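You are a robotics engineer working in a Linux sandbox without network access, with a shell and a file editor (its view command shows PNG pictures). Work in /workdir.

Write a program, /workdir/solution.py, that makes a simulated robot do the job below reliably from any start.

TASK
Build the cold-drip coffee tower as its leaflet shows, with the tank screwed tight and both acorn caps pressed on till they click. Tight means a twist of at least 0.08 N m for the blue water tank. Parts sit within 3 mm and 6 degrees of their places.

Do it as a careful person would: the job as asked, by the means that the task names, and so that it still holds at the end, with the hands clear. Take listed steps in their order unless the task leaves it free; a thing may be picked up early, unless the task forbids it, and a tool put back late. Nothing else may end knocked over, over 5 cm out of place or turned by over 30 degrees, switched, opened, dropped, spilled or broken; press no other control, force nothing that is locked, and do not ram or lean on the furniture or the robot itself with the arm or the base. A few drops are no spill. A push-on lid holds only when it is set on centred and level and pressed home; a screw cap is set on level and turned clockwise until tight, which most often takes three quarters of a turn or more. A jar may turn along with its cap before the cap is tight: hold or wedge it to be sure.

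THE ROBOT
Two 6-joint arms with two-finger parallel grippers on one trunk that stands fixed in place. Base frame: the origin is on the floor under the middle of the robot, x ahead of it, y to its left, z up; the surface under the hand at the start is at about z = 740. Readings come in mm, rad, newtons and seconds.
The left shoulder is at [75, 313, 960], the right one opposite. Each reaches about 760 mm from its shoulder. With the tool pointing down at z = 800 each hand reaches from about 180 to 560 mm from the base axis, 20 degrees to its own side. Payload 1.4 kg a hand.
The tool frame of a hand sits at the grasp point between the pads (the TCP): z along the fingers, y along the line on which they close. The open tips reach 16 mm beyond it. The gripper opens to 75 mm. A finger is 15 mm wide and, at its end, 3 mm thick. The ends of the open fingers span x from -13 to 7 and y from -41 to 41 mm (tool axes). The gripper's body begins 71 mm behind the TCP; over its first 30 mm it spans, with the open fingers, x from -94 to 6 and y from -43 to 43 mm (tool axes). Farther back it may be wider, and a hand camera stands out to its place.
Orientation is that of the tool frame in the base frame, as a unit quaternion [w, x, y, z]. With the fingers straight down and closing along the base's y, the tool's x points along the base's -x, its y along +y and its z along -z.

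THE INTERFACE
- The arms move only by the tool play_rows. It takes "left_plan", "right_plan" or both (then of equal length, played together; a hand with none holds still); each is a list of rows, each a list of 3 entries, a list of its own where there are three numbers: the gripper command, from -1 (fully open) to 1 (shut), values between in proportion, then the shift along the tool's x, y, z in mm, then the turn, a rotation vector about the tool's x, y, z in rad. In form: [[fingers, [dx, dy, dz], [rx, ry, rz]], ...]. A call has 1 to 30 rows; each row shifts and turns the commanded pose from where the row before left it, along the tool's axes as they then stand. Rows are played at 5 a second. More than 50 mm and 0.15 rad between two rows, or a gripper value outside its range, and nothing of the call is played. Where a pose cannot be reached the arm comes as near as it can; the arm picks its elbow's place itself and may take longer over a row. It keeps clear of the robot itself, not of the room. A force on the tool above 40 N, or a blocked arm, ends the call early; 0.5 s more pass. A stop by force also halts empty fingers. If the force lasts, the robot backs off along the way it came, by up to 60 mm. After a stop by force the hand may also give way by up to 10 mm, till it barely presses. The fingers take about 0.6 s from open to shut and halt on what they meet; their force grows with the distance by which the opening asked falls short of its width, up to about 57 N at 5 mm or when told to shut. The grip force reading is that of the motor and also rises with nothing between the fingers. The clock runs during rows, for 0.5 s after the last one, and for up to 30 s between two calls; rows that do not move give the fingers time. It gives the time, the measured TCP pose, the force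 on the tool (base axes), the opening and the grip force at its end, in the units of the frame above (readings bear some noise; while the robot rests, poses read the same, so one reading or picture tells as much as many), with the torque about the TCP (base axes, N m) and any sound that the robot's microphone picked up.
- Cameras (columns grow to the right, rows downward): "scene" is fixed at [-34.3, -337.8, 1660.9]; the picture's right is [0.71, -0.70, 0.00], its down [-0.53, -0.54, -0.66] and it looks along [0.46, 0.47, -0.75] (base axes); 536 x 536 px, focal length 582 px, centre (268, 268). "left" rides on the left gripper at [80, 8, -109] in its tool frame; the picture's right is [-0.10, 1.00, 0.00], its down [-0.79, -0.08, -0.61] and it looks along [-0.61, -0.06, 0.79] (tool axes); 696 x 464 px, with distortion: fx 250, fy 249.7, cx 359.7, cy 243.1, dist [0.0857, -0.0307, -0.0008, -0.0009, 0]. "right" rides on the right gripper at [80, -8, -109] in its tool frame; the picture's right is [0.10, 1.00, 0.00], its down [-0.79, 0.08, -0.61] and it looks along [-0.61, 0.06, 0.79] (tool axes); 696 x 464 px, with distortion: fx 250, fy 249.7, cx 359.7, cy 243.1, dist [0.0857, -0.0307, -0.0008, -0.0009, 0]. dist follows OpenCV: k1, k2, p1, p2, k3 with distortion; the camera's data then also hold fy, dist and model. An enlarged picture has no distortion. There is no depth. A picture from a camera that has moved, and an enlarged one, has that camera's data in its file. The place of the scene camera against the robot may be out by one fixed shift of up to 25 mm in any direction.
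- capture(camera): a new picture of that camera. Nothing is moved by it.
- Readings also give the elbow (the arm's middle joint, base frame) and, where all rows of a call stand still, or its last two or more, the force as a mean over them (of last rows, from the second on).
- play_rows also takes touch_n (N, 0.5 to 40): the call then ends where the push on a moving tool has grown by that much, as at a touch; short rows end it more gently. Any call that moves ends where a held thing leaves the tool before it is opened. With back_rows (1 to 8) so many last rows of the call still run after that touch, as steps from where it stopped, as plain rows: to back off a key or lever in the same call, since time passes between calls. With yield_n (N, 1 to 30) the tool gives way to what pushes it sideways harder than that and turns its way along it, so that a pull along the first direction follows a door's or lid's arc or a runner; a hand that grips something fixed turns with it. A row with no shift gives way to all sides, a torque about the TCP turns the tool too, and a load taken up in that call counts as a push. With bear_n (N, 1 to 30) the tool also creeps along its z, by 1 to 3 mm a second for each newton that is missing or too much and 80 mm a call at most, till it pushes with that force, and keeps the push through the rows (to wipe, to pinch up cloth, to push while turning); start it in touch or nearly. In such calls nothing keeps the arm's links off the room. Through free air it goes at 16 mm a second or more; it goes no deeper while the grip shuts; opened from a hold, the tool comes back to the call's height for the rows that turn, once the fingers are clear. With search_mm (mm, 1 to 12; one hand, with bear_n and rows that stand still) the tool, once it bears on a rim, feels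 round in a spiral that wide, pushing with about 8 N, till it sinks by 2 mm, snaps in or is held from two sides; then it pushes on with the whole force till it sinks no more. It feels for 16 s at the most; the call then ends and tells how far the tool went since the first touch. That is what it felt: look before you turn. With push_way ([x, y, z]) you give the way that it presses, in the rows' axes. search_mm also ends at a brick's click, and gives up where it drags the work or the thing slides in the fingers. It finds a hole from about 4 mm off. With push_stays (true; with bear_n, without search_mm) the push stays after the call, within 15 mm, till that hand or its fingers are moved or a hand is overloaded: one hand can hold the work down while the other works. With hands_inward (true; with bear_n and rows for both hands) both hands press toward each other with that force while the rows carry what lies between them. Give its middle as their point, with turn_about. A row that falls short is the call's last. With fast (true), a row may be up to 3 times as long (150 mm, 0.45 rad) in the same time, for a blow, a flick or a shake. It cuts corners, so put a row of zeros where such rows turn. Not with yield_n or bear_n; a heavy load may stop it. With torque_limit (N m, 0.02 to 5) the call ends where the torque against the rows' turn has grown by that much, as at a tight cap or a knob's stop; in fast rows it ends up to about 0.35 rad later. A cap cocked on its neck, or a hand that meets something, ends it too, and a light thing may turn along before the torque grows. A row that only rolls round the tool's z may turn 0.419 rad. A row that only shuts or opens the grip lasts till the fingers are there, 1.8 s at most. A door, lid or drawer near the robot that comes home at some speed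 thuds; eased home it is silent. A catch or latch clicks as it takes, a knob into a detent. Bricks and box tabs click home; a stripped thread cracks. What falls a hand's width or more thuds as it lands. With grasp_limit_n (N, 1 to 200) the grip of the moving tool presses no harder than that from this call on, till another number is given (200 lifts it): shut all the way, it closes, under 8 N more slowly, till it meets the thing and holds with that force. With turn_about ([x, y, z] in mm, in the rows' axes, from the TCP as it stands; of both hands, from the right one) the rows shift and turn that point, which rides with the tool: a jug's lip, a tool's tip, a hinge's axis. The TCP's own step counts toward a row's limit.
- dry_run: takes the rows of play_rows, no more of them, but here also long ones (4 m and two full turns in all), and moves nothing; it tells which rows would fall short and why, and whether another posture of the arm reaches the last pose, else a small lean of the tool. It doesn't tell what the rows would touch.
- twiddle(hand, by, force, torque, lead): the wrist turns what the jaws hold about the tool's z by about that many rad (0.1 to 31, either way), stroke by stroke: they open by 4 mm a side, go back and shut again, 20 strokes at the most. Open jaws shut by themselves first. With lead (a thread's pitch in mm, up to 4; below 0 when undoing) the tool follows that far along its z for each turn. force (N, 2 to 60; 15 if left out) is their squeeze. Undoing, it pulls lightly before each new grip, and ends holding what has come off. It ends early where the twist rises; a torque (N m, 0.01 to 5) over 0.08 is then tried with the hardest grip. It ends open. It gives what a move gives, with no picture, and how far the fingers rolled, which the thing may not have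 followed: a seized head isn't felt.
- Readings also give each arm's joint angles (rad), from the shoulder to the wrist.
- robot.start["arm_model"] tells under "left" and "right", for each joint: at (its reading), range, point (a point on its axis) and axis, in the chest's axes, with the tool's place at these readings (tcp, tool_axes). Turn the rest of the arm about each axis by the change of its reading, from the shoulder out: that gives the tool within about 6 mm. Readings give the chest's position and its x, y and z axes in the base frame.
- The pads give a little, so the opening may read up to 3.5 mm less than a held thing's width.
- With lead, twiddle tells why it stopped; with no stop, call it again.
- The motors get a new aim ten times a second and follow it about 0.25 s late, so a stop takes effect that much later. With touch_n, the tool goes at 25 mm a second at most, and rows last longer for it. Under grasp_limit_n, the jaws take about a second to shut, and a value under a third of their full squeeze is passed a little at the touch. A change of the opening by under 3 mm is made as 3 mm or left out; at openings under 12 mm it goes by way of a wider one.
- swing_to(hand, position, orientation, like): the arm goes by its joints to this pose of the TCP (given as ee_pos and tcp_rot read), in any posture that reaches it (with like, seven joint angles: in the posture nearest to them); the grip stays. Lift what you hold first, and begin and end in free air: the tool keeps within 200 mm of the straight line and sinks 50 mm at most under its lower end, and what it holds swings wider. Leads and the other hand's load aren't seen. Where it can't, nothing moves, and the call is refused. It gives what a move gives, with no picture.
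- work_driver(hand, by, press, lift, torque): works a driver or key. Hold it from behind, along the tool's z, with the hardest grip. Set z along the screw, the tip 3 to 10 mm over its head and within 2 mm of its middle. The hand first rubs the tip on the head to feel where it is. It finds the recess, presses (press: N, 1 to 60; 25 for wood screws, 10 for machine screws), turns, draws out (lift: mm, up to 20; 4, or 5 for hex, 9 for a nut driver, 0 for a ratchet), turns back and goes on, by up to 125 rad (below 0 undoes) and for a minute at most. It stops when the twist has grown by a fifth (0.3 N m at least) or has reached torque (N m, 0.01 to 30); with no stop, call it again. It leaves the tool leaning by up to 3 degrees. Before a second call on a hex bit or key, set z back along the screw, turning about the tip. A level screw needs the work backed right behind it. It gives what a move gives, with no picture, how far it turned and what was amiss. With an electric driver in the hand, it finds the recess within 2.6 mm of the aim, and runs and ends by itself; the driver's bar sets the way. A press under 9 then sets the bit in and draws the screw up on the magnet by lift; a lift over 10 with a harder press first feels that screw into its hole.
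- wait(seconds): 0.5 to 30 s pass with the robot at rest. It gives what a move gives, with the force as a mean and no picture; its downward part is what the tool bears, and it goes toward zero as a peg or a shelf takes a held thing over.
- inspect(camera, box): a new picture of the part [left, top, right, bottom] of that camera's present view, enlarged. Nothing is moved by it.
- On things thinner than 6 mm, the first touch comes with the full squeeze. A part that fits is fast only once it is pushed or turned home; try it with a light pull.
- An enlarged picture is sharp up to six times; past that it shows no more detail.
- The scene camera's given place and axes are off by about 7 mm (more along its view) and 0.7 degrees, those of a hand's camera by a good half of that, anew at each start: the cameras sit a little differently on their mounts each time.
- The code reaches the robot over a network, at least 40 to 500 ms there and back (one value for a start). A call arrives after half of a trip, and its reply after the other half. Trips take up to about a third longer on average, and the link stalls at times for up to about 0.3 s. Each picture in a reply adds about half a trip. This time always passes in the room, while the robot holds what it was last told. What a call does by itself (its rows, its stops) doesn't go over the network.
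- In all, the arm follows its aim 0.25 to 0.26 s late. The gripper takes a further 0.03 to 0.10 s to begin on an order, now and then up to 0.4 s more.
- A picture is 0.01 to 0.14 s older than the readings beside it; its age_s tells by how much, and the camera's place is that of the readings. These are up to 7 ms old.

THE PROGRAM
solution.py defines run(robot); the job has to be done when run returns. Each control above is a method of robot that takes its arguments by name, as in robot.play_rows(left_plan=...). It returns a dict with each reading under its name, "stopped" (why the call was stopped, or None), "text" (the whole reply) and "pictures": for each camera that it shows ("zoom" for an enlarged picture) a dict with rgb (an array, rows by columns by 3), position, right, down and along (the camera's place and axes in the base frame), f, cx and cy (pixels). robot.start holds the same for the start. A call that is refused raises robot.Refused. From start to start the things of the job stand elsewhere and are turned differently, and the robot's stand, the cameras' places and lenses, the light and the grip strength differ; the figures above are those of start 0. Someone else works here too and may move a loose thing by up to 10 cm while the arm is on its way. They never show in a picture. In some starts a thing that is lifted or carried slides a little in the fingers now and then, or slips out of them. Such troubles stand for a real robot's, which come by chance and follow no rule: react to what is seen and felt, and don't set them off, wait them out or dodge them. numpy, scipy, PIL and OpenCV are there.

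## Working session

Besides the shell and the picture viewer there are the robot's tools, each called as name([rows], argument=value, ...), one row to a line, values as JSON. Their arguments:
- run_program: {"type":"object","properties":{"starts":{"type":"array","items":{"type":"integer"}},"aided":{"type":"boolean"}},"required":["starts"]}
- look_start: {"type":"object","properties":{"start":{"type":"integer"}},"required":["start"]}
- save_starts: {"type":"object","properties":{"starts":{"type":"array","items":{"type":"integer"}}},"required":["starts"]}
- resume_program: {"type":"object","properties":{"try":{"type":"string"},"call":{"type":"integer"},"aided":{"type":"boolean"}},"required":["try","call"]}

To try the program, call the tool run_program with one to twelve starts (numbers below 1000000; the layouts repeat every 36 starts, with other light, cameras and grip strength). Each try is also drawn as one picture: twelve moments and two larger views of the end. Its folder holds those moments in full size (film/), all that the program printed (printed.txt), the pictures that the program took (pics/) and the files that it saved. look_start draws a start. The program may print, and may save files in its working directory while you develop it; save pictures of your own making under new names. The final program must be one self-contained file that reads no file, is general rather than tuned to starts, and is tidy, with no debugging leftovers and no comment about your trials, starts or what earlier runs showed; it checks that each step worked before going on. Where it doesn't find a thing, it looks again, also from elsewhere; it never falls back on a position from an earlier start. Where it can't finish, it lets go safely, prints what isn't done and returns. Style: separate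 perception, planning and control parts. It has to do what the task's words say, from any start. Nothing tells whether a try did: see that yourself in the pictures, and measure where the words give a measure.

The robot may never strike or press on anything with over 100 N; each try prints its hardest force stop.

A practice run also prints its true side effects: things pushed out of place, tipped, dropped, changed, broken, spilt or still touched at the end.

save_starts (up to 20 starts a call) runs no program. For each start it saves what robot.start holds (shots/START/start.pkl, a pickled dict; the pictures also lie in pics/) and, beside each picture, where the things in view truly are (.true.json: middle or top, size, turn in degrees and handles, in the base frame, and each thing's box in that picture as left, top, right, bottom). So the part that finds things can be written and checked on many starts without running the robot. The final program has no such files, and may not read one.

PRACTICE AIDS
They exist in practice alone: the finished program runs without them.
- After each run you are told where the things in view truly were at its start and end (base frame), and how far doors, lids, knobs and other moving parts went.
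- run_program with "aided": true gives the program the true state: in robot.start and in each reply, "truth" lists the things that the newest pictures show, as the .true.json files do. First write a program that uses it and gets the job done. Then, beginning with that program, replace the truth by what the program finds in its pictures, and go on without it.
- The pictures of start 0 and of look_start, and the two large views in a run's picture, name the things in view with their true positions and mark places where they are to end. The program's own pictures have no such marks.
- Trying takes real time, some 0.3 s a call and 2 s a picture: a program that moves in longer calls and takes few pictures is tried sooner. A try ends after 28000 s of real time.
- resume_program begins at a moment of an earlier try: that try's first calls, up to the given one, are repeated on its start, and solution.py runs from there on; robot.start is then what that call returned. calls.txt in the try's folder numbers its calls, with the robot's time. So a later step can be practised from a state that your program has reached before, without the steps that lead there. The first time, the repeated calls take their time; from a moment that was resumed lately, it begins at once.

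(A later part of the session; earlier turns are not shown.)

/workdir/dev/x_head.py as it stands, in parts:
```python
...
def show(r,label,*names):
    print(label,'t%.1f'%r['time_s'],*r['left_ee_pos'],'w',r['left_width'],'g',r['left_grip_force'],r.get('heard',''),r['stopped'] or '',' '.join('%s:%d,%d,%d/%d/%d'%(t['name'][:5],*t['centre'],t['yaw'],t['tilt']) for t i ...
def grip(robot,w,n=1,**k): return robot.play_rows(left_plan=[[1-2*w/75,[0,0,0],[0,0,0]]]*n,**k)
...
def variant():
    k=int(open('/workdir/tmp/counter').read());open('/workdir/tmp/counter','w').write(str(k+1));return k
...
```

```bash
cd /workdir && cat src/30_kit.py src/44_scene.py
```

```text
# ======================================================================================
# The kit and the hands
# ======================================================================================

POST_X = 64.0
PLAY = 0.6
DOME_CENTRE = 11.3
DOME = [(8.45 * np.cos(angle), DOME_CENTRE + 8.45 * np.sin(angle)) for angle in np.arange(0, 90, 15) * DEG]
SHAPES = {
    "base": Plate(179, 99.5, 26, 7.7, [(-POST_X, 6.4, 16, False), (POST_X, 6.4, 16, False), (0, 28.3, 16, False)]),
    "round-hole shelf": Plate(159.5, 57.5, 10, 4.5,
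                              [(-POST_X, 5.6, 10, False), (POST_X, 5.6, 10, False), (0, 24.5, 10, False)]),
    "square-hole shelf": Plate(159.5, 47.5, 10, 4.5,
                               [(-POST_X, 5.6, 10, False), (POST_X, 5.6, 10, False), (0, 9.5, 10, True)]),
    "rack": Plate(230, 52, 22, 4.4),
    "block": Plate(160, 55, 40, 4),
    "cork pad": Lathe([(0, 0), (25.9, 0), (27.4, 1.5), (27.4, 7.8), (26.2, 9), (0, 9)], [3]),
    "carafe": Lathe([(0, 0), (24.8, 0), (27.25, 2.6), (27.25, 42), (21, 54), (21, 60), (18.2, 60), (18.2, 54),
                     (24.45, 41.3), (24.45, 4), (0, 4)], [5, 6], clear=True),
    "funnel": Lathe([(4.9, 0), (16, 0), (17.4, 1.4), (17.4, 8), (23, 8), (23, 20), (4.9, 8)], [5, 6]),
    "two-pin post": Lathe([(0, 0), (3.8, 0), (5, 1.2), (5, 14), (9, 14), (9, 98), (5, 98), (5, 120.8), (3.8, 122),
                           (0, 122)], [5, 7]),
    "collar": Lathe([(21.45, 0), (22.7, 0), (23.9, 1.2), (23.9, 7), (28, 7), (28, 15), (22.55, 15), (21.45, 11.5)],
                    [5, 6]),
    "cup": Lathe([(0, 0), (18.8, 0), (20.8, 2), (20.8, 24), (26, 24), (26, 60), (23.1, 60), (23.1, 27), (18, 27),
                  (18, 4), (0, 4)], [5, 6], clear=True),
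    "filter": Lathe([(0, 0), (16.3, 0), (17.3, 1), (17.3, 3), (2.5, 3), (2.5, 36), (6, 36), (6, 49), (5, 50), (0, 50)],
                    [3, 7]),
    "dish": Lathe([(5.9, 0), (21.3, 0), (22.5, 1.3), (22.5, 6), (26, 6), (26, 15), (23.35, 15), (22.2, 8.8), (5.9, 7)],
                  [5, 6, 8]),
    "socket post": Lathe([(0, 0), (9, 0), (9, 86), (5, 86), (5, 103.8), (3.8, 105), (0, 105)], [2, 4]),
    "acorn cap": Lathe([(0, 0), (8.45, 0), *DOME, (0, 19.75)], [2]),
    "valve": Keyed([(0, 0), (1.5, 0), (3.5, 9), (3.5, 31), (14, 31), (14, 46), (9.5, 46), (9.5, 33), (0, 33)],
                   [5, 6], 8.9, 11, 31),
    "tank": Lathe([(0, 0), (9, 0), (9, 10), (28.05, 10), (28.05, 60.7), (25.2, 60.7), (25.2, 14), (0, 14)], [4, 5],
                  clear=True),
    "lid": Lathe([(0, 0), (23.1, 0), (24.6, 1.5), (24.6, 6), (28, 6), (28, 10), (27, 11), (7, 11), (7, 22.5),
                  (5.5, 24), (0, 24)], [5, 8]),
}

RACKED = [("two-pin post", 90, 8), ("two-pin post", 30, 8), ("socket post", -30, 6), ("socket post", -90, 6)]
TRAY = [cuboid((-58, 58), (-80, 80), (0, 4)), cuboid((-47, -37), (-80, 80), (0, 12)), cuboid((37, 47), (-80, 80), (0, 12))]
CORK_STAND = Lathe([(0, 0), (25, 0), (25, 12), (0, 12)])


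class Part(NamedTuple):
    host: str  # the part of the tower that takes it
    seat: float  # the height of its foot over its host's foot
    width: float  # what it measures between the jaws
    tips: tuple  # heights over its foot at which the fingertips may end, the best first
    squeeze: float
    period: float = 0.0  # the turn that brings it onto itself; 0 if it is round
    rim: float = -np.inf  # the height over its seated foot at which the fingertips would meet the tower
    lead: float = 0.0  # how far it goes into its host before the fit gets close
    proud: float = 0.0  # how far it may stand above its seat till it is pressed or screwed home

    @property
    def depth(self):
        """How far above its seat it is clear of its host."""
        return SHAPES[self.host].height - self.seat

    @property
    def entry(self):
        """How far above its seat it has to be centred."""
        return self.depth - self.lead


PARTS = {
    "cork pad": Part("base", 10, 54.8, (4.5,), 20, rim=16),
    "carafe": Part("base", 19, 54.5, (24,), 20),
    "funnel": Part("carafe", 52, 46, (10,), 20),
    "two-pin post": Part("base", 12, 18, (68, 76), 30),
    "round-hole shelf": Part("two-pin post", 98, 57.5, (-2, -5, 2), 35, np.pi),
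    "collar": Part("round-hole shelf", 3, 56, (9,), 25, rim=7),
    "cup": Part("collar", -9, 52, (40,), 20),
    "filter": Part("cup", 4, 12, (39,), 20, lead=33),
    "dish": Part("cup", 54, 52, (7.5,), 20),
    "socket post": Part("two-pin post", 108, 18, (56, 64), 30),
    "square-hole shelf": Part("socket post", 86, 47.5, (-2, -5, 2), 35, np.pi),
    "acorn cap": Part("socket post", 96, 16.9, (4,), 55, rim=0, proud=1.5),
    "valve": Part("square-hole shelf", -21, 28, (34,), 30, np.pi / 2, rim=31, lead=9),
    "tank": Part("valve", 36, 56.1, (38,), 20, proud=6),
    "lid": Part("tank", 54.7, 14, (13.5,), 25),
}
POSTS = ("two-pin post", "socket post")
PAIRED = (*POSTS, "acorn cap")
BURIED = ("cork pad", "filter")
# The leaflet's steps: each part, and the end of the tower that it goes to (0 for the middle).
STEPS = [(name, end) for name in PARTS for end in ((1, -1) if name in PAIRED else (0,))]

# A finger in tool axes, with y counted outward from its pad.
FINGER_END = [(7, 0, 16), (7, 3, 16), (-5, 0, 16), (-5, 3, 16), (-19, 0, 0), (-19, 5, 0),
              (7, 0, -11), (7, 7, -11), (-27, 0, -11), (-27, 7, -11)]
FINGER_ROOT = [(7, 0, -11), (7, 7, -11), (-27, 0, -11), (-27, 7, -11), (7, 23.5, -50), (-90, 23.5, -53), (-90, 4, -53),
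               (7, 4.5, -66), (7, 23.5, -66), (-93, 4.5, -66), (-93, 23.5, -66)]
FINGERS = {side: [Convex(np.multiply(FINGER_END, [1, side, 1]), 5), Convex(np.multiply(FINGER_ROOT, [1, side, 1]), 11)]
           for side in (-1, 1)}
PALM = [cuboid((-94, 7), (-45, 45), (-92, -62)), cuboid((-76, -12), (-32, 32), (-200, -92), 20),
        cuboid((-12, 80), (-12, 12), (-135, -117))]
LINKS = [cuboid((-45, 310), (-45, 45), (-45, 45), 45), cuboid((-35, 285), (-35, 35), (-35, 70), 30),
         cuboid((-35, 105), (-36, 36), (-40, 40), 25)]
PINCH = np.array([2.0, 0.0, 14.0])
CAMERA_CASE = cuboid((-21, 21), (-17, 17), (-28, -0.5))
# The edges that the left camera sees on its own open gripper; the right one is its mirror image.
GRIPPER_EDGES = [[(7, 40.7, 13.3), (7, 44.7, -9.6)], [(7, -40.6, 13.3), (7, -44.6, -9.6)],
                 [(7, 46.8, -15.3), (7, 60.1, -47.3)], [(7, -46.7, -15.3), (7, -60.1, -47.3)],
                 [(7, 8, -62.4), (7, 25, -62.4)], [(7, 34, -67.3), (7, 57, -67.3)], [(7, -44, -61), (7, -59, -61)]]


class Setback(Exception):
    """A step didn't come out as planned."""


class Lost(Setback):
    """A thing isn't where it was taken to be."""

    def __init__(self, thing):
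        super().__init__(f"the {thing.name} isn't where it should be")
        self.thing = thing


class Scene:
    """What is known of the table: the things of the kit, the tower so far and the fixed surroundings."""
    # For each thing that can be found by itself: its foot's height over the table, and the support that proves it.
    FINDABLE = {"base": (0, 0.5), "round-hole shelf": (12, 0.55), "square-hole shelf": (12, 0.6), "rack": (0, 0.55),
                "block": (0, 0.45), "cork pad": (12, 0.33), "carafe": (0, 0.35), "funnel": (0, 0.45), "collar": (0, 0.45),
                "cup": (0, 0.32), "filter": (0, 0.35), "dish": (0, 0.4), "valve": (9, 0.4), "tank": (30, 0.35),
                "lid": (0, 0.45), "acorn cap": (0, 0.42)}
    WALL_Y = 700.0

    def __init__(self, hands):
        self.hands, self.things, self.tower, self.tray = hands, [], {}, None
        self.fixtures = [(cuboid((200, 1200), (-900, 900), (600, TABLE_Z), 500), np.eye(4)),
                         (cuboid((-500, 1200), (self.WALL_Y, 900), (0, 2000), 500), np.eye(4))]

    def named(self, name):
        return [thing for thing in self.things if thing.name == name]

    def loose(self, name):
        return [thing for thing in self.named(name) if thing not in self.tower.values()]

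    def held_by(self, hand):
        return [thing for thing in self.things if thing.parent is hand]

    def screens(self):
        """All that a camera can't see through."""
        solids = [(thing.shape, thing.pose) for thing in self.things if not thing.shape.clear]
        return solids + [solid for hand in self.hands.values() for solid in hand.solids()]

    def stand(self, thing, frame, doubt=2.0):
        """Notes that a thing stands upright at a pose, with a doubt (mm, degrees) as to where on the table."""
        thing.settle(upright(frame), (doubt, doubt, 0.5, 0, 0, doubt * isinstance(thing.shape, Plate)))
        if thing not in self.things:
            self.things.append(thing)

    def forget(self, thing):
        self.things = [other for other in self.things if other is not thing]
        self.tower = {step: part for step, part in self.tower.items() if part is not thing}

    def seat(self, name, end):
        """Where a part belongs, and the part of the tower that takes it."""
        part = PARTS[name]
        hosts = [(host, at) for (kind, at), host in self.tower.items() if kind == part.host and at * end >= 0]
        mouths = [apply(host.pose, (0 if at else end * POST_X, 0, part.seat + part.entry)) for host, at in hosts]
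        along = mouths[0] - mouths[1] if len(hosts) == 2 else hosts[0][0].pose[:3, 0]
        return pose(np.mean(mouths, axis=0) - part.entry * UP, np.arctan2(along[1], along[0]) * UP), hosts[0][0]

    def straighten(self):
        """Expects the tower to stand plumb where its base was last seen, with each part within the play of its seat."""
        for step, thing in self.tower.items():
            if thing.name == "base":
                self.stand(thing, shifted(thing.pose, (TABLE_Z - thing.position[2]) * UP))
            else:
                (seat, host), part = self.seat(*step), PARTS[thing.name]
                height = np.clip(thing.position[2] - seat[2, 3], 0, part.proud)
                spread = (PLAY, PLAY, 1.0 if part.proud else 0.4, 0.5, 0.5, 0.7 * bool(part.period))
                thing.settle(shifted(seat, height * UP), spread, host)

    def place_camera(self, view):
        """Finds the play of a view's arm from the known things in it."""
        screens = [(thing.shape, thing.pose) for thing in self.things if not thing.shape.clear]
        Fit([view.hand]).add([view], self.things, screens + view.hand.solids(), search=True)

    def examine(self, views, name, frame, doubt):
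        """Fits an upright thing near a pose to the views; gives its support and its pose."""
        body = Body(name, SHAPES[name])
        body.settle(frame, (doubt, doubt, 0.5, 0, 0, 2 * isinstance(body.shape, Plate)))
        others = [thing for thing in self.things if thing.name != name or norm(thing.position - body.position) > 10]
        screens = [(thing.shape, thing.pose) for thing in [body, *others] if not thing.shape.clear]
        fit = Fit([body])
        for view in views:
            fit.add([view], [body], view.hand.solids() + screens)
        fit.refine((4, 3, 2))
        support = fit.support(body)
        body.deviation[2] = 0
        return support, body.pose

    def sightings(self, finder, name):
        """The poses in which the finder's views show a thing of a kind, the surest first."""
        foot, proof = self.FINDABLE[name]
        frames = finder.propose(SHAPES[name], TABLE_Z + foot, 8 if name == "acorn cap" else 3)
        found = sorted((self.examine(finder.views, name, frame, 3) for frame in frames), key=lambda option: -option[0])
        return [frame for support, frame in found if support > proof]

    def posts_in_rack(self, views, name):
        """The poses of the racked posts of a kind; two of a kind share an end, the one that the views bear out."""
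        options = [(0, [])]
        for rack, way in itertools.product(self.named("rack"), (1, -1)):
            posts = [(kind, *self.examine(views, kind, rack.pose @ pose((way * along, 0, foot)), 1.5))
                     for kind, along, foot in RACKED]
            options.append((sum(support for _, support, _ in posts),
                            [frame for kind, support, frame in posts if kind == name and support > 0.4]))
        return max(options, key=lambda option: option[0])[1]

    def missing(self):
        return [name for name in [*self.FINDABLE, *POSTS] if len(self.named(name)) < 1 + (name in PAIRED)]

    def take_stock(self, views):
        """Looks in the views for all that is missing of the kit."""
        finder = Finder(views, (250, -340), (850, 730))
        for name in self.missing():
            for frame in self.posts_in_rack(views, name) if name in POSTS else self.sightings(finder, name):
                if name in self.missing() and all(norm(frame[:3, 3] - thing.position) > 10 for thing in self.things):
                    self.stand(Body(name, SHAPES[name]), frame)

    def add_holders(self):
        """Adds what the cork and the shelves lie on, and turns the valve's hidden square as its block is turned."""
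        cork, lower, upper, valve, block = (self.named(name)[0] for name in (
            "cork pad", "round-hole shelf", "square-hole shelf", "valve", "block"))
        self.tray = pose([*(lower.position + upper.position)[:2] / 2, TABLE_Z], lower.pose[:3, :3])
        self.fixtures += [(piece, self.tray) for piece in TRAY] + [(CORK_STAND, pose([*cork.position[:2], TABLE_Z]))]
        self.stand(valve, pose(valve.position, block.pose[:3, :3]))

    def begin_tower(self):
        """Makes the base the tower's first part, with its end 1 to the left."""
        base = self.tower["base", 0] = self.named("base")[0]
        self.stand(base, pose(base.position, yaw_of(base.pose) % np.pi * UP))

    def add_leaflet(self, spots):
        """Adds the leaflet as a slab: the leaning plane that holds the most spots of texture behind the kit."""
        spots = spots[np.all((spots > (600, -60, TABLE_Z + 30)) & (spots < (1050, self.WALL_Y - 40, 1050)), axis=1)]
        triples = spots[np.random.default_rng(0).integers(len(spots), size=(500, 3))]
        normals = unit(np.cross(triples[:, 1] - triples[:, 0], triples[:, 2] - triples[:, 0]))
        on_plane = np.abs(np.einsum("nmi,ni->nm", spots - triples[:, :1], normals)) < 5
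        spots = spots[on_plane[np.argmax(on_plane.sum(axis=1) * (np.abs(normals[:, 0]) > 0.6))]]
        normal = np.linalg.svd(spots - spots.mean(axis=0), full_matrices=False)[2][2]
        normal *= np.sign(normal[0])
        level = unit(np.cross(UP, normal))
        frame = pose(spots.mean(axis=0), np.c_[normal, level, np.cross(normal, level)])
        low, high = np.percentile(apply(inverse(frame), spots), (0.5, 99.5), axis=0)
        self.fixtures.append((cuboid((0, 60), (low[1] - 40, high[1] + 40), (-300, high[2] + 60), 500), frame))


class Eyes:
    """Takes pictures with the hand cameras and brings the scene into line with them."""

    def __init__(self, robot, scene):
        self.robot, self.scene = robot, scene

    def view(self, hand, box):
        return View(self.robot.inspect(camera=hand.name, box=box)["pictures"]["zoom"], hand)

    def close_up(self, hand, points):
        """An enlarged view that takes in the points."""
        lens = self.robot.start["pictures"][hand.name]
        size = np.array(lens["rgb"].shape[1::-1])
        local = apply(inverse(hand.pose @ hand.mount), points)
        pixels = local[:, :2] / np.maximum(local[:, 2:], 20) * lens["f"] + (lens["cx"], lens["cy"])
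        margin = 22 * lens["f"] / np.median(norm(local))
        half = size / 2 * np.clip(np.max((np.ptp(pixels, axis=0) + 2 * margin) / size), 1 / 5.5, 1)
        centre = np.clip((pixels.min(axis=0) + pixels.max(axis=0)) / 2, half, size - half)
        return self.view(hand, np.rint([*(centre - half), *(centre + half)]).astype(int).tolist())

    def look(self, hands, points, groups):
        """Fits groups of bodies to close-ups of the points, beginning with the camera that gives the better fit."""
        views = [self.close_up(hand, points) for hand in hands]
        fit = Fit(list(dict.fromkeys([*hands, *(link for group in groups for body in group for link in body.lineage())])))
        before, results = fit.state(), []
        for order in itertools.permutations(views[::-1]):
            fit.restore(before)
            fit.seek(order, groups, self.scene.screens)
            supports = [fit.support(*group, view=view) for group in groups for view in views]
            results.append((sum(supports), fit.state()))
            if min(supports) > 0.7:
                break
        fit.restore(max(results, key=lambda result: result[0])[1])
        return fit
```

```bash
cd /workdir && cat src/50_planning.py dev/harness.py dev/t1.py dev/x_head.py
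```

```text
# ======================================================================================
# Planning: grips, postures and paths that keep clear of the scene
# ======================================================================================

STANDOFF, LIFT, HOVER = 55.0, 50.0, 22.0
JAW_GAP = 7.0


def backed_off(tool, distance=STANDOFF):
    return tool @ pose((0, 0, -distance))


def open_width(thing):
    return min(PARTS[thing.name].width + 2 * JAW_GAP, FULL_OPENING)


def tip_height(name, grip):
    """How high over a part's foot the fingertips end with a grip on it."""
    return min(apply(grip, FINGERS[side][0].skin + (0, side * PARTS[name].width / 2, 0))[:, 2].min() for side in FINGERS)


def drop_height(name, grip):
    """How far above its seat a part has to be let go because the fingers can't follow it."""
    return max(PARTS[name].rim + 1 - tip_height(name, grip), 0.0)


class Station(NamedTuple):
    """A place at which a thing is taken or let go."""
    frame: np.ndarray
    rise: float  # how far the thing goes straight up from there
    period: float = 0.0  # the thing may be turned there by multiples of this; 0 if any turn will do
    in_tower: bool = False


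class Planner:
    """Plans for one hand in the scene as it stands; bodies to ignore are no obstacles."""
    LEAST_ROOM = 0.05
    WIDE_BERTH, ARM_MARGIN = 25.0, 35.0
    RAISED = np.array([-0.1, 1.35, 0.9])

    def __init__(self, scene, hand, ignore=()):
        self.scene, self.hand = scene, hand
        self.load = [apply(inverse(hand.pose) @ thing.pose, thing.shape.skin)
                     for thing in scene.held_by(hand) if thing not in ignore]
        self.obstacles = scene.fixtures + [(thing.shape, thing.pose) for thing in scene.things
                                           if thing.parent is not hand and thing not in ignore]
        other = scene.hands[OTHER[hand.name]]
        if other not in ignore:
            self.avoid(other)

    def avoid(self, hand, margin=ARM_MARGIN):
        self.obstacles += [(Padded(shape, margin), frame) for shape, frame in hand.solids()]

    def skin(self, joints, opening=None):
        """Points all over the arm and its load."""
        hand = self.hand.at(joints, opening)
        return np.vstack([apply(frame, shape.skin) for shape, frame in hand.solids()]
                         + [apply(hand.pose, points) for points in self.load])

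    def gaps(self, points, extra=()):
        """How far each point is from the nearest obstacle, up to a wide berth."""
        gaps = np.full(len(points), self.WIDE_BERTH)
        low, high = points.min(axis=0), points.max(axis=0)
        for shape, frame in [*self.obstacles, *extra]:
            centre = apply(frame, (shape.low + shape.high) / 2)
            half = np.abs(frame[:3, :3]) @ (shape.high - shape.low) / 2 + self.WIDE_BERTH
            if np.all(centre + half > low) and np.all(centre - half < high):
                near = np.nonzero(np.all(np.abs(points - centre) < half, axis=1))[0]
                gaps[near] = np.minimum(gaps[near], shape.distance(apply(inverse(frame), points[near])))
        return gaps

    def is_roomy(self, joints):
        return self.gaps(self.skin(joints)).min() >= self.WIDE_BERTH

    def strain(self, tools):
        """What it costs the arm to take all these poses; infinite if it can't."""
        joints, rooms = zip(*map(self.hand.joints_for, tools))
        if min(rooms) < self.LEAST_ROOM:
            return np.inf
        return 60 * max(0.22 - min(rooms), 0) ** 2 + 0.6 * (joints[0][4] - np.pi / 2) ** 2 + 0.25 * joints[0][5] ** 2

    def crowding(self, tool, opening, extra):
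        """What it costs that the open hand comes near other things on its way to a pose; infinite if it touches."""
        cost = 0.0
        for distance in (0, STANDOFF / 2, STANDOFF):
            points = self.skin(self.hand.joints_for(backed_off(tool, distance))[0], opening)
            wanted = np.clip(0.13 * (norm(points - apply(tool, PINCH)) - opening / 2), 1.5, 20)
            share = np.min(self.gaps(points, extra) / wanted)
            if share < 0.3:
                return np.inf
            cost = max(cost, 8 * max(1 - share, 0) ** 2)
        return cost

    def best_turn(self, thing, grip, station):
        """The cost and the tool's pose for the turn of a thing at a station that suits a grip best."""
        top = station.frame[:3, 3] + station.rise * UP
        frame = shifted(station.frame, station.in_tower * (drop_height(thing.name, grip) + 1) * UP)
        extra = [] if thing.parent is self.hand else [(thing.shape, frame)]
        turns = np.arange(0, 6.28, station.period or 12 * DEG)
        tools = np.array([frame @ pose(turn=angle * UP) @ grip for angle in turns])
        tools = tools[solve_joints(self.hand.name, tools)[1] > -0.15]
        strains = [self.strain([tool, shifted(tool, top - frame[:3, 3]), backed_off(tool)]) for tool in tools]
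        best = (np.inf, None)
        for index in np.argsort(strains):
            if strains[index] < best[0]:
                cost = strains[index] + self.crowding(tools[index], open_width(thing), extra)
                best = min(best, (cost, tools[index]), key=lambda option: option[0])
        return best

    def best_grip(self, thing, destination=None):
        """The tool's pose for taking a thing so that it can be brought to a station; None if there is none."""
        best = (np.inf, None)
        for cost, grip in sorted(grips_for(thing.name), key=lambda option: option[0]):
            if cost < best[0]:
                taking, tool = self.best_turn(thing, grip, Station(thing.pose, LIFT, PARTS[thing.name].period))
                cost += taking
                if destination and cost < best[0]:
                    cost += self.best_turn(thing, grip, destination)[0]
                best = min(best, (cost, tool), key=lambda option: option[0])
        return best[1]

    def free_spots(self, thing):
        """Stations on the table with room around them for a thing, the roomiest and nearest to the left arm first."""
        spots = np.array(list(itertools.product(range(360, 600, 20), range(-140, 640, 20), [TABLE_Z + 8.0])))
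        room = np.min([shape.distance(apply(inverse(frame), spots)) for shape, frame in self.obstacles[1:]], axis=0)
        room -= thing.shape.radius
        merits = np.minimum(room, 40) - 0.1 * norm(spots - SHOULDER["left"]) - 0.1 * norm(spots - thing.position)
        return [Station(pose(spots[index] - 8 * UP), LIFT) for index in np.argsort(-merits) if room[index] > 12]

    def hook(self, shelf, pull):
        """The pose in which the shut fingertips reach into a shelf's middle hole to draw it along; None if there is none."""
        best = (np.inf, None)
        for tilt, swing in itertools.product(np.arange(20, 56, 5) * DEG, np.arange(-30, 31, 10) * DEG):
            tool = tool_pose(shelf.position + 3 * UP, tilt, bearing(self.hand.name, shelf.position) + swing) @ pose((-5, 0, -16))
            cost = self.strain([tool, shifted(tool, 30 * UP), shifted(tool, pull)]) + tilt ** 2
            if cost < best[0]:
                cost += sum(self.crowding(shifted(tool, share * pull), 0, []) for share in (0, 0.5, 1))
                best = min(best, (cost, tool), key=lambda option: option[0])
        return best[1]

    def swing(self, thing, way):
        """How far the hand can circle a thing that it holds, counter-clockwise (way 1) or clockwise (-1)."""
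        angle = 0.0
        while abs(angle) < 100 * DEG:
            tool = turned(self.hand.pose, (angle + way * 5 * DEG) * UP, thing.position)
            if self.strain([tool, backed_off(tool, 30)]) > 2 or self.crowding(tool, open_width(thing), []) > 1:
                break
            angle += way * 5 * DEG
        return angle

    def path(self, goal):
        """The shortest of some ways by raised postures to the goal's joints that keeps its distance."""
        ends = (self.hand.joints, goal)
        tips = [forward(self.hand.name, joints)[:3, 3] for joints in ends]
        slack = [self.gaps(self.skin(joints)).min() for joints in ends]

        @functools.cache
        def margin(first, last):
            least = np.inf
            for joints in np.linspace(first, last, int(travel(np.subtract(last, first)) / 25) + 2):
                tip = forward(self.hand.name, joints)[:3, 3]
                wanted = min(self.WIDE_BERTH, *(0.7 * gap - 1 + 0.15 * norm(tip - end) for gap, end in zip(slack, tips)))
                least = min(least, self.gaps(self.skin(joints)).min() - wanted)
                if least < -10:
                    break
            return least

        def detours(joints):
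            raised = np.r_[joints[0], self.RAISED, joints[4:]]
            return ([joints + share * (raised - joints) for share in (0, 0.25, 0.55, 1)]
                    + [joints - [0, angle, 0, 0, 0, 0] for angle in (0.1, 0.22, 0.4)])

        routes = [[ends[0], first, last, goal] for first, last in itertools.product(*map(detours, ends))]
        best = (-10.0, None)
        for route in sorted(routes, key=lambda route: sum(map(travel, np.diff(route, axis=0)))):
            least = min(margin(tuple(first), tuple(last)) for first, last in zip(route, route[1:]))
            best = max(best, (least, route[1:]), key=lambda option: option[0])
            if least >= 0:
                break
        return best[1]

    def watch_post(self, points, screens, other_eye):
        """The joints from which this hand's camera best sees the points, across the sight of another eye."""
        centre, options = points.mean(axis=0), []
        for swing, dip, distance in itertools.product(np.arange(-60, 61, 15) * DEG, np.array([15, 28, 40]) * DEG, (270, 340, 430)):
            heading = bearing(self.hand.name, centre) + swing
            eye = centre - distance * tool_pose(centre, np.pi / 2 - dip, heading)[:3, 2]
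            tool = tool_pose(eye, 57 * DEG - dip, heading) @ pose(-self.hand.mount[:3, 3])
            alike = unit(eye - centre) @ unit(other_eye - centre)
            cost = self.strain([tool]) + 3 * alike ** 2 + distance / 300 - dip
            if np.isfinite(cost):
                options.append((cost + 4 * hidden(points, eye, screens).mean(), self.hand.joints_for(tool)[0]))
        options.sort(key=lambda option: option[0])
        return next((joints for _, joints in options if self.is_roomy(joints)), None)


def grips_for(name):
    """Ways to hold a part: what each costs, and the tool's pose in the part's frame.

    The jaws close level, but a board may also be pinched by two opposite edges, with the hand leaning across it.
    """
    part, board = PARTS[name], isinstance(SHAPES[name], Plate)
    tilts = np.arange(-45, 46, 15) if board else np.arange(10, 81, 5)
    leans = np.array([0, -7, 7, -13, 13] if board else [0]) * DEG
    headings = np.arange(0, part.period, 15 * DEG) if part.period and not board else [0.0]
    for tilt, lean, heading, (rank, tips) in itertools.product(tilts * DEG, leans, headings, enumerate(part.tips)):
        grip = pose(turn=(lean, 0, 0)) @ tool_pose((0, 0, 0), tilt, heading) @ pose(-PINCH)
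        lowest = min(apply(grip, FINGERS[side][0].skin + (0, side * part.width / 2, 0))[:, 2].min() for side in FINGERS)
        if bool(lean) == (tips < -3):
            yield 1.5 * tilt ** 2 + 3 * abs(lean) + 0.3 * rank, shifted(grip, (tips - lowest) * UP)
# appended to the program in development
import sys, os, pickle, time, traceback
sys.path.insert(0, '/workdir/dev')
import lib0
cv2.setNumThreads(1)
np.set_printoptions(precision=1, suppress=True, linewidth=220)
DEV = dict(n=0, calls=0, t=0.0)
class Rec(lib0.Rec):
    def _put(s, name, kw, r):
        DEV['calls'] += name != 'start'; DEV['t'] = r.get('time_s', DEV['t'])
        if r.get('truth'): DEV['truth'] = r['truth']
        extra = [l for l in r.get('text', '').split('\n') if l and not l.startswith(('left', 'right', 'chest', 'time', 'head'))]
        if name not in ('inspect', 'start', 'capture') and (extra or r.get('stopped')): print('   TEXT', DEV['calls'], r.get('stopped'), extra)
        super()._put(name, kw, r)
def overlay(view, outlines):
    im = np.ascontiguousarray(view.image[..., ::-1])
    for o in outlines:
        if o.view is view:
            for a, k in zip(o.project()[0], o.matches()):
                if np.all(np.abs(a) < 5000): cv2.circle(im, (int(a[0]*16), int(a[1]*16)), 14, (0,255,0) if k else (0,0,255), -1, cv2.LINE_AA, 4)
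    return im[::-1, ::-1]
def six(T): return np.r_[T[:3, 3], rotvec(T) / DEG]
def dump(obj, name):
    import types
    mod = sys.modules.setdefault('sol', types.ModuleType('sol'))
    for k, v in list(globals().items()):
        if isinstance(v, type) and v.__module__ in (__name__, 'sol'): v.__module__ = 'sol'; setattr(mod, k, v)
    class P(pickle.Pickler):
        def persistent_id(s, o):
            if isinstance(o, (Lathe, Plate)): return next((k for k, v in SHAPES.items() if v is o), None)
    with open(name, 'wb') as f: P(f).dump(obj)
def undump(name):
    class U(pickle.Unpickler):
        def persistent_load(s, k): return SHAPES[k]
        def find_class(s, m, n): return globals()[n] if m == 'sol' else super().find_class(m, n)
    return U(open(name, 'rb')).load()
def wrap(cls, name):
    def deco(f):
        old = getattr(cls, name); setattr(cls, name, lambda *a, **k: f(old, *a, **k))
    return deco
@wrap(Eyes, 'close_up')
def _(old, self, *a, **k):
    v = old(self, *a, **k); DEV.setdefault('views', []).append((v, DEV['calls'])); return v
@wrap(Eyes, 'look')
def _(old, self, hands, points, groups, *a, **k):
    DEV['n'] += 1; DEV['views'] = []; t = time.process_time(); thing = groups[-1][-1]; before = thing.pose
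    dump((self.scene, hands, points, groups), 'L/%03d.pkl' % DEV['n'])
    fit = old(self, hands, points, groups, *a, **k)
    line = '  look %d c%d t%.0f cpu%.1f %s sup %.2f moved %s' % (DEV['n'], DEV['calls'], DEV['t'], time.process_time() - t, thing.name[:7], fit.support(thing), np.r_[thing.position - before[:3, 3], rotvec(thing.pose @ inverse(before)) / DEG])
    if len(groups) > 1:
        line += ' tower ' + ' '.join('%d' % (100 * fit.support(b)) for b in groups[0])
        if DEV.get('step'): line += ' off seat %s tilt %.1f' % (thing.position - self.scene.seat(*DEV['step'])[0][:3, 3], tilt_of(thing.pose) / DEG)
    line += ' hand ' + ' '.join('%.1f' % norm(h.deviation) for h in hands)
    print(line)
    cv2.imwrite('L/%03d.jpg' % DEV['n'], np.hstack([cv2.resize(overlay(v, fit.outlines), (696, 464)) for v, _ in DEV['views']]))
    pickle.dump([(c, v.nominal_focal, v.centre) for v, c in DEV['views']], open('L/%03d.views' % DEV['n'], 'wb'))
    return fit
@wrap(Arm, 'steer')
def _(old, self, tool, point, *a, **k):
    c = DEV['calls']; r = old(self, tool, point, *a, **k)
    print('   steer', DEV['calls'] - c, r, apply(self.hand.pose, point) - apply(tool, point), 'rot', rotvec(self.hand.pose @ inverse(tool)) / DEG); return r
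@wrap(Arm, 'lower')
def _(old, self, tool, point, *a, **k):
    c = DEV['calls']; DEV['trail'] = []; r = old(self, tool, point, *a, **k)
    print('   lower', DEV['calls'] - c, r, ' '.join('%.1f,%.1f,%.1f' % tuple(-m) for m in DEV['trail'] + [self.miss(tool, point)]), 'rot', rotvec(self.hand.pose @ inverse(tool)) / DEG); return r
@wrap(Arm, 'correction')
def _(old, self, shift, point, tool):
    DEV.setdefault('trail', []).append(self.miss(tool, point)); return old(self, shift, point, tool)
@wrap(Builder, 'press')
def _(old, self, arm, *a, **k):
    DEV['trail'] = []; r = old(self, arm, *a, **k)
    print('   press', r, 3 * len(DEV['trail']), 'N', arm.heard, ' '.join('%.1f,%.1f,%.1f' % tuple(-m) for m in DEV['trail'][1:])); return r
@wrap(Arm, 'call')
def _(old, self, *a, **k):
    self.robot.tag = dict(h=self.hand.name, before=self.command, where=[f.name for f in traceback.extract_stack()[-14:] if f.name not in ('_', '<lambda>')]); return old(self, *a, **k)
@wrap(Arm, 'shut')
def _(old, self, *a, **k):
    p = self.hand.pose; r = old(self, *a, **k); T = self.hand.pose
    print('   shut', self.hand.name, self.hand.opening, 'tilt %.0f head %.0f' % (np.arccos(-T[2,2]) / DEG, np.arctan2(T[1,2], T[0,2]) / DEG), 'hand moved', six(inverse(p) @ T)); return r
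def begin(robot, state=None):
    sys.stdout = open('out.txt', 'w', buffering=1); os.makedirs('L', exist_ok=True)
    robot = Rec(robot); B = Builder(robot)
    if state:
        scene, arms = undump(state); B.hands = scene.hands; B.scene = B.eyes.scene = scene
        for n, arm in B.arms.items():
            arm.hand, arm.hands = B.hands[n], list(B.hands.values()); arm.command, arm.jaws, arm.in_step = arms[n]
    return B
def checkpoint(B, name):
    dump((B.scene, {n: (a.command, a.jaws, a.in_step) for n, a in B.arms.items()}), 'L/state_%s.pkl' % name); print('CHECKPOINT', name, 'call', DEV['calls'], 't', DEV['t'], 'cpu %.0f' % time.process_time(), 'rss', __import__('resource').getrusage(0).ru_maxrss // 1024, time.strftime('%H:%M'))
def fail():
    e = sys.exc_info()[1]; print('FAIL', repr(e), [(f.name, f.lineno) for f in traceback.extract_tb(e.__traceback__) if f.name not in ('_', '<lambda>')])
def run(robot):
    B = begin(robot)
    try:
        B.survey(); checkpoint(B, 'survey')
        for k, step in enumerate(STEPS):
            DEV['step'] = step; print('STEP', step); B.accomplish(step); checkpoint(B, k)
    except Exception: fail(); checkpoint(B, 'end')
import numpy as np
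def show(r,label,*names):
    print(label,'t%.1f'%r['time_s'],*r['left_ee_pos'],'w',r['left_width'],'g',r['left_grip_force'],r.get('heard',''),r['stopped'] or '',' '.join('%s:%d,%d,%d/%d/%d'%(t['name'][:5],*t['centre'],t['yaw'],t['tilt']) for t in r['truth'] if any(n in t['name'] for n in names)))
def grip(robot,w,n=1,**k): return robot.play_rows(left_plan=[[1-2*w/75,[0,0,0],[0,0,0]]]*n,**k)
from scipy.spatial.transform import Rotation
def variant():
    k=int(open('/workdir/tmp/counter').read());open('/workdir/tmp/counter','w').write(str(k+1));return k
def move(robot,r,d,n=4,g=1.0,**k):
    R=Rotation.from_quat(np.roll(r['left_tcp_rot'],-1)).as_matrix();return robot.play_rows(left_plan=[[g,(R.T@np.array(d,float)/n).tolist(),[0,0,0]]]*n,**k)
```

```bash
cd /workdir && cat dev/rd.py dev/jolts.py | head -50; ls runs | tail -20; python3 dev/rd.py 023_start17 795 812 valve square 2>&1 | cut -c1-260 | head -30
```

```text
import sys; sys.path.insert(0,'/workdir/dev')
import lib0,numpy as np
L=lib0.load('/workdir/runs/'+sys.argv[1]);last={}
for n in range(int(sys.argv[2]),min(int(sys.argv[3])+1,len(L))):
    e=L[n];r=e['r']
    if e['name']=='inspect': continue
    h=e['tag']['h'];T={}
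    for t in r.get('truth') or []:
        k=t['name'][:7]+t['name'][-2:];k+="'"*(k in T);T[k]='%d,%d,%d/%d/%d'%(*t['centre'],t['yaw'],t['tilt'])
    ch=' '.join(k+':'+v for k,v in T.items() if last and last.get(k)!=v and (len(sys.argv)<5 or any(a in k for a in sys.argv[4:])));last=T
    print(n,'t%.1f'%r['time_s'],e['tag']['where'][-2],*r[h+'_ee_pos'],'w',r[h+'_width'],'g',r[h+'_grip_force'],'F',*r[h+'_wrist_force'],r.get('heard',''),ch)
# calls in which the fingers open or shut and something jumps
import sys,glob; sys.path.insert(0,'/workdir/dev')
import lib0,numpy as np,collections
N=collections.Counter()
for run in sorted(sum((glob.glob('/workdir/runs/%s*'%a) for a in sys.argv[1:]),[])):
    L=lib0.load(run);prev=None;out=[]
    for n,e in enumerate(L):
        r=e['r']
        if e['name']=='play_rows' and prev and e['tag'] and 'where' in e['tag']:
            w=e['tag']['where'];k=w[-2];h=e['tag']['h']
            if k in('open','shut'):
                N[k]+=1;J=[]
                for t in r.get('truth') or []:
                    P=[p for p in prevT if p['name']==t['name']]
                    if len(P)<sum(x['name']==t['name'] for x in r['truth']): continue
                    p=min(P,key=lambda p:np.linalg.norm(np.subtract(p['centre'],t['centre'])));d=np.subtract(t['centre'],p['centre']);y=(t['yaw']-p['yaw']+180)%360-180
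                    if np.hypot(*d[:2])>4 or d[2]>1.5 or abs(y)>6 or t['tilt']-p['tilt']>3: J.append('%s%s y%d t%d>%d'%(t['name'][:9],d.astype(int),y,p['tilt'],t['tilt']))
                dh=np.linalg.norm(np.subtract(r[h+'_ee_pos'],prev[h+'_ee_pos']))
                if J or dh>4.5: out.append('  %d %s/%s hand %.0f %s'%(n,w[-3],k,dh,' '.join(J[:2])))
        if 'left_ee_pos' in r: prev=r
        prevT=r.get('truth') or []
    if out: print(run.split('/')[-1]);print('\n'.join(out[:6]))
print(N)
016_start4
016_start6
016_start7
017_start13
018_start13
019_start13
020_start13
021_start13
022_start13
023_start0
023_start11
023_start13
023_start14
023_start17
023_start18
023_start3
023_start4
023_start6
023_start7
024_start13
795 t1258.6 nudge 547.5 210.2 1029.4 w 55.2 g 15.9 F 8.1 -1.5 2.8  
798 t1263.5 nudge 547.0 211.8 1023.9 w 55.2 g 16.1 F 4.9 -1.2 1.6  
799 t1264.7 nudge 547.9 212.0 1024.2 w 55.2 g 15.7 F 1.5 0.6 -0.3  
800 t1265.8 nudge 547.7 211.2 1024.6 w 55.2 g 15.2 F 4.6 -0.5 1.5  
801 t1267.2 nudge 548.5 209.8 1024.2 w 55.2 g 16.2 F 7.8 -0.9 3.3  
802 t1268.3 nudge 548.4 210.5 1020.7 w 55.2 g 15.9 F 2.6 -0.7 1.1  square-lf:552,210,951/-73/0
805 t1273.6 follow 547.8 211.6 1018.3 w 55.2 g 16.1 F -2.8 -0.1 -1.1  square-lf:552,209,951/-73/1
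806 t1275.5 follow 545.9 211.5 1019.0 w 55.2 g 16.1 F -3.9 0.6 -1.3  square-lf:550,209,951/-75/0
807 t1277.2 follow 546.5 212.0 1018.7 w 55.2 g 16.3 F -4.2 0.0 -1.7  
808 t1278.8 follow 546.1 209.7 1019.2 w 55.2 g 16.1 F -6.7 1.5 -4.5  
809 t1280.1 open 545.7 210.6 1020.5 w 75.0 g 0.1 F -1.7 0.6 -0.7 thud, thud, thud, thud square-lf:454,71,807/-139/130
812 t1288.6 recover 545.7 210.6 1020.5 w 75.0 g 0.0 F -2.1 0.5 -1.7  square-lf:454,73,807/-142/130
```

```bash
cd /workdir && python3 dev/rd.py 023_start7 862 873 valve square 2>&1 | cut -c1-260 | head -14; echo;  python3 dev/rd.py 023_start13 894 904 valve square 2>&1 | cut -c1-260 | head -14; echo;  python3 dev/rd.py 023_start14 920 935 valve square 2>&1 | cut -c1-260 | head -18
```

```text
862 t1212.0 follow 492.6 171.6 1013.2 w 55.5 g 13.9 F 5.9 -2.1 6.0  
863 t1213.8 follow 493.7 173.3 1012.9 w 55.5 g 14.0 F 4.3 -2.7 5.4  square-lf:497,172,951/-111/1
864 t1215.6 follow 494.1 173.7 1013.0 w 55.5 g 13.5 F 3.6 -1.2 4.4  
865 t1217.5 follow 494.2 173.6 1013.5 w 55.5 g 14.0 F 6.0 -1.3 4.3  
866 t1219.3 follow 494.9 175.6 1013.8 w 55.5 g 13.3 F 6.6 -1.3 4.8  square-lf:497,172,951/-111/0
867 t1221.1 follow 493.9 175.9 1014.0 w 55.5 g 14.0 F -3.9 0.6 0.0  square-lf:495,172,951/-112/1
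868 t1222.9 follow 495.2 176.7 1014.2 w 55.5 g 14.4 F -6.6 0.9 0.6  square-lf:496,172,951/-112/0
869 t1224.7 follow 496.2 177.0 1014.6 w 55.5 g 13.5 F -5.2 1.1 0.1  
870 t1226.1 follow 496.7 176.5 1015.3 w 55.5 g 13.8 F 4.7 -0.4 2.3  
871 t1227.3 open 496.8 177.2 1015.0 w 74.4 g 0.0 F 0.5 0.2 0.4 pop, thud, thud square-lf:498,179,956/-112/3

894 t1308.1 follow 516.7 206.0 1009.3 w 55.6 g 15.7 F -1.5 -0.4 3.1  
895 t1310.0 follow 515.8 206.6 1008.9 w 55.6 g 14.7 F 3.3 -1.2 5.7  
896 t1312.0 follow 514.8 207.5 1009.0 w 55.5 g 15.1 F 2.2 -1.1 4.5  
897 t1313.7 follow 515.1 207.9 1009.4 w 55.5 g 15.6 F 3.6 0.2 4.9  square-lf:520,205,951/-127/1
898 t1315.3 follow 512.1 210.5 1010.2 w 55.5 g 15.5 F -4.3 -0.5 0.2  square-lf:517,206,951/-127/1
899 t1317.1 follow 511.1 209.8 1011.4 w 55.5 g 15.6 F 0.4 -0.2 1.2  square-lf:517,205,951/-128/1
900 t1318.7 follow 511.2 211.2 1013.0 w 55.5 g 15.3 F -5.7 -0.4 -0.3  square-lf:516,206,951/-128/1
901 t1320.4 follow 512.7 210.3 1012.9 w 55.5 g 14.9 F -0.9 0.5 0.9  square-lf:518,206,951/-127/1
902 t1321.7 open 513.8 210.4 1011.9 w 74.5 g 0.0 F 2.8 0.6 1.7 pop, thud, thud, thud, thud square-lf:435,353,805/100/113

922 t1158.5 follow 541.5 243.2 1013.8 w 55.4 g 16.1 F -5.3 1.2 -2.7  
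923 t1160.0 follow 541.9 243.8 1013.9 w 55.4 g 15.8 F -5.1 0.1 -2.3  square-lf:545,240,951/-120/1
924 t1161.5 follow 543.0 244.3 1014.4 w 55.4 g 16.0 F -2.5 -0.8 -0.7  square-lf:545,241,951/-120/1
925 t1163.0 follow 543.5 245.6 1015.2 w 55.4 g 16.3 F -7.8 -0.3 -3.0  square-lf:545,240,951/-119/1
926 t1164.3 follow 544.4 246.1 1015.3 w 55.4 g 15.9 F -4.6 0.3 -2.2  square-lf:546,242,951/-119/0
927 t1165.4 open 544.4 246.4 1015.3 w 75.1 g 0.0 F -1.0 -0.5 -0.6  
930 t1170.9 follow 544.2 241.3 1018.2 w 75.1 g 0.1 F -2.5 1.5 -1.7  
931 t1172.2 follow 545.3 241.7 1015.9 w 75.1 g 0.2 F 0.5 -1.6 -0.9  
932 t1173.1 nudge 543.4 242.0 1015.7 w 75.1 g 0.1 F -1.0 0.6 -1.5  
933 t1175.1 shut 542.4 242.9 1016.4 w 54.9 g 4.1 F 1.8 -0.8 0.9 thud square-lf:546,244,951/-120/0
934 t1176.8 recover 542.4 242.9 1016.5 w 54.9 g 4.4 F 3.4 -0.3 1.3  
935 t1177.9 open 541.7 243.4 1016.6 w 68.9 g 0.0 F -2.8 0.3 -1.6  square-lf:510,257,923/-37/44
```

```bash
cd /workdir && for s in 7 13 14 17; do echo "== $s"; grep -n "STEP ('tank'" -A40 runs/023_start$s/out.txt | grep -v "lower\|steer\|TEXT" | cut -c1-230 | sed 's/tower [0-9 ]*//' | head -19 | tail -12; done
```

```text
== 7
270-  look 124 c826 t1150 cpu1.3 tank sup 0.47 moved [-0.4  0.4 -0.4  0.1  0.2  0. ] off seat [-0.4  0.9 12.2] tilt 0.5 hand 1.1 1.6
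272-  look 125 c832 t1156 cpu1.3 tank sup 0.51 moved [-0.2  0.1  0.3  0.1  0.7  0.1] off seat [ 0.2 -0.1  6. ] tilt 1.2 hand 1.0 1.4
273-  look 126 c841 t1169 cpu1.6 tank sup 0.53 moved [-0.1 -0.7 -0.5  0.2  0.1  0.1] off seat [ 0.  -0.3  5.8] tilt 0.2 hand 1.2 1.5
274-   twists [11  7  6 10] base turned -0.0 [12] 
276-   shut left 55.1 tilt 30 head 35 hand moved [-2.1  1.1 -1.  -0.3 -0.6 -0.3]
277-  look 127 c857 t1198 cpu1.6 tank sup 0.53 moved [-0.4 -0.9 -1.   0.2 -0.  -0.2] off seat [ 0.  -0.2  5.4] tilt 0.2 hand 1.2 1.4
278-   twists [-1  2  3  3  3 -2 -3] base turned -0.2 [12] 
280-   shut left 55.5 tilt 29 head 36 hand moved [ 0.5  2.  -1.  -0.3  0.2  0.1]
282-  look 128 c873 t1227 cpu5.8 tank sup 0.23 moved [ 6.3 -4.9  1.2  0.4  1.3 -2.5] off seat [-0.3 -0.5  5.2] tilt 1.4 hand 1.7 1.2
283-the tank isn't seen at the tower; trying again
285-FAIL IndexError('list index out of range') [('run', 2030), ('accomplish', 1927), ('build', 1887), ('fetch', 1883)]
286-CHECKPOINT end call 878 t 1241.7 cpu 114 rss 228 10:11
== 13
274-  look 128 c858 t1236 cpu1.5 tank sup 0.53 moved [ 0.3 -0.6 -0.1  0.1  0.   0.4] off seat [ 0.1 -0.1  5.9] tilt 0.1 hand 1.6 1.1
275-   twists [ 9 12  9 16] base turned 0.3 [12] 
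277-   shut left 54.8 tilt 34 head 38 hand moved [ 1.6  1.   1.8 -0.6  0.3  0.4]
278-  look 129 c874 t1266 cpu1.1 tank sup 0.56 moved [ 0.4 -0.6 -0.7  0.2 -0.1 -0.2] off seat [0.1 0.  5.6] tilt 0.2 hand 1.7 1.1
279-   twists [ 8 11  8 11 15 12 15] base turned 0.2 [18] 
281-   shut left 55.2 tilt 34 head 38 hand moved [ 1.2 -0.4  1.4 -0.4  0.  -0. ]
282-  look 130 c889 t1294 cpu1.1 tank sup 0.55 moved [ 0.6 -0.9 -0.7  0.2 -0.1 -0.2] off seat [0.  0.  5.2] tilt 0.2 hand 1.5 1.2
283-   twists [12  9 10  9 11 10 13] base turned 0.2 [18] 
285-   shut left 55.6 tilt 34 head 37 hand moved [0.2 0.2 0.6 0.2 0.2 0.5]
287-  look 131 c904 t1322 cpu5.2 tank sup 0.17 moved [-1.8  3.   0.6 -0.6 -1.4 -1.3] off seat [-0.2 -0.   6.1] tilt 1.5 hand 3.4 2.4
288-the isn't seen; trying again
290-FAIL IndexError('list index out of range') [('run', 2030), ('accomplish', 1927), ('build', 1887), ('fetch', 1883)]
== 14
277-  look 127 c885 t1115 cpu0.1 tank sup 0.75 moved [-0.4 -0.7  0.1  0.   0.   0. ] hand 0.9
279-   shut left 55.4 tilt 34 head -36 hand moved [-0.  -0.5 -0.1  0.1  0.1 -0. ]
280-  look 128 c903 t1134 cpu0.1 tank sup 0.61 moved [-0.1 -1.1  1.1 -0.1  0.  -0.1] hand 0.0
281-  look 129 c907 t1142 cpu1.3 tank sup 0.48 moved [-1.2  0.   0.7  0.3  0.2 -0.1] off seat [-1.6  3.3 37.3] tilt 0.5 hand 0.8 1.1
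283-  look 130 c913 t1148 cpu1.3 tank sup 0.46 moved [ 0.7  1.9 -0.3  0.1 -0.   0.2] off seat [ 0.3  2.7 14.7] tilt 0.8 hand 0.8 1.2
285-  look 131 c917 t1152 cpu1.3 tank sup 0.47 moved [-0.1  0.1 -0.  -0.1  0.   0.1] off seat [ 0.   1.3 12.3] tilt 0.8 hand 1.0 1.2
287-  look 132 c921 t1155 cpu1.3 tank sup 0.47 moved [-0.1  0.2 -0.1 -0.  -0.2 -0. ] off seat [0.3 0.1 6. ] tilt 0.8 hand 1.1 1.2
288-  look 133 c929 t1165 cpu1.5 tank sup 0.51 moved [-0.7 -0.3 -0.1  0.1 -0.  -0.3] off seat [ 0. -0.  6.] tilt 0.1 hand 0.5 1.3
289-   twists [6 9 7] base turned -0.3 [12] 
292-the left arm stopped: stopped in row 1 (left hand): the force on the tool passed its limit at 40 N (the readings are from after the stop); the commanded pose is now the measured one; trying again
298-FAIL IndexError('list index out of range') [('run', 2030), ('accomplish', 1927), ('build', 1887), ('fetch', 1883)]
299-CHECKPOINT end call 938 t 1182.4 cpu 117 rss 228 10:06
== 17
262:STEP ('tank', 0)
263-  look 121 c773 t1221 cpu0.1 tank sup 0.73 moved [ 0.8 -1.6 -0.1  0.   0.   0. ] hand 0.5
265-   shut left 55.2 tilt 35 head -36 hand moved [ 0.6 -0.6 -0.6 -0.   0.2  0.2]
266-  look 122 c786 t1240 cpu0.1 tank sup 0.57 moved [-0.2 -0.4  1.9  0.2 -0.4 -0.3] hand 0.0
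267-  look 123 c790 t1249 cpu1.3 tank sup 0.39 moved [ 0.4  2.5  0.5 -0.   0.1  0.2] off seat [-1.4 -3.5 32.1] tilt 0.6 hand 1.8 1.9
269-  look 124 c797 t1259 cpu1.6 tank sup 0.46 moved [-0.6  0.7 -0.9  0.3  0.3  0. ] off seat [-0.4  0.2 15.7] tilt 0.6 hand 1.9 1.9
271-  look 125 c804 t1268 cpu2.0 tank sup 0.53 moved [ 0.4  0.3  0.4 -0.   0.1  0.1] off seat [ 0.2 -0.   6.3] tilt 0.8 hand 2.0 1.8
273-  look 126 c811 t1280 cpu5.3 tank sup 0.22 moved [-2.1  0.5 -1.4 -0.1 -0.6 -0.6] off seat [0.  0.3 4.6] tilt 0.7 hand 1.2 1.3
274-the isn't seen; trying again
275-FAIL IndexError('list index out of range') [('run', 2030), ('accomplish', 1927), ('build', 1887), ('fetch', 1883)]
276-CHECKPOINT end call 816 t 1295.4 cpu 117 rss 228 10:09
```

```bash
cd /workdir && echo 0 > tmp/counter && cat dev/x_head.py > solution.py && cat >> solution.py <<'EOF'
def run(robot):
    k=variant(); N=('square','tank','valve'); show(robot.start,'start%d'%k,*N)
    if k==0:
        show(grip(robot,0,2,grasp_limit_n=5),'l5',*N)
        show(grip(robot,0,2,grasp_limit_n=1),'l1',*N)
        show(grip(robot,60),'o60',*N)
        show(grip(robot,67),'o67',*N)
        show(grip(robot,75),'o75',*N)
    if k==1:
        show(grip(robot,0,3,grasp_limit_n=200),'l200',*N)
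        show(grip(robot,75),'o75',*N)
    if k==2:
        show(grip(robot,75),'o75',*N)
EOF
```

```text
(no output)
```

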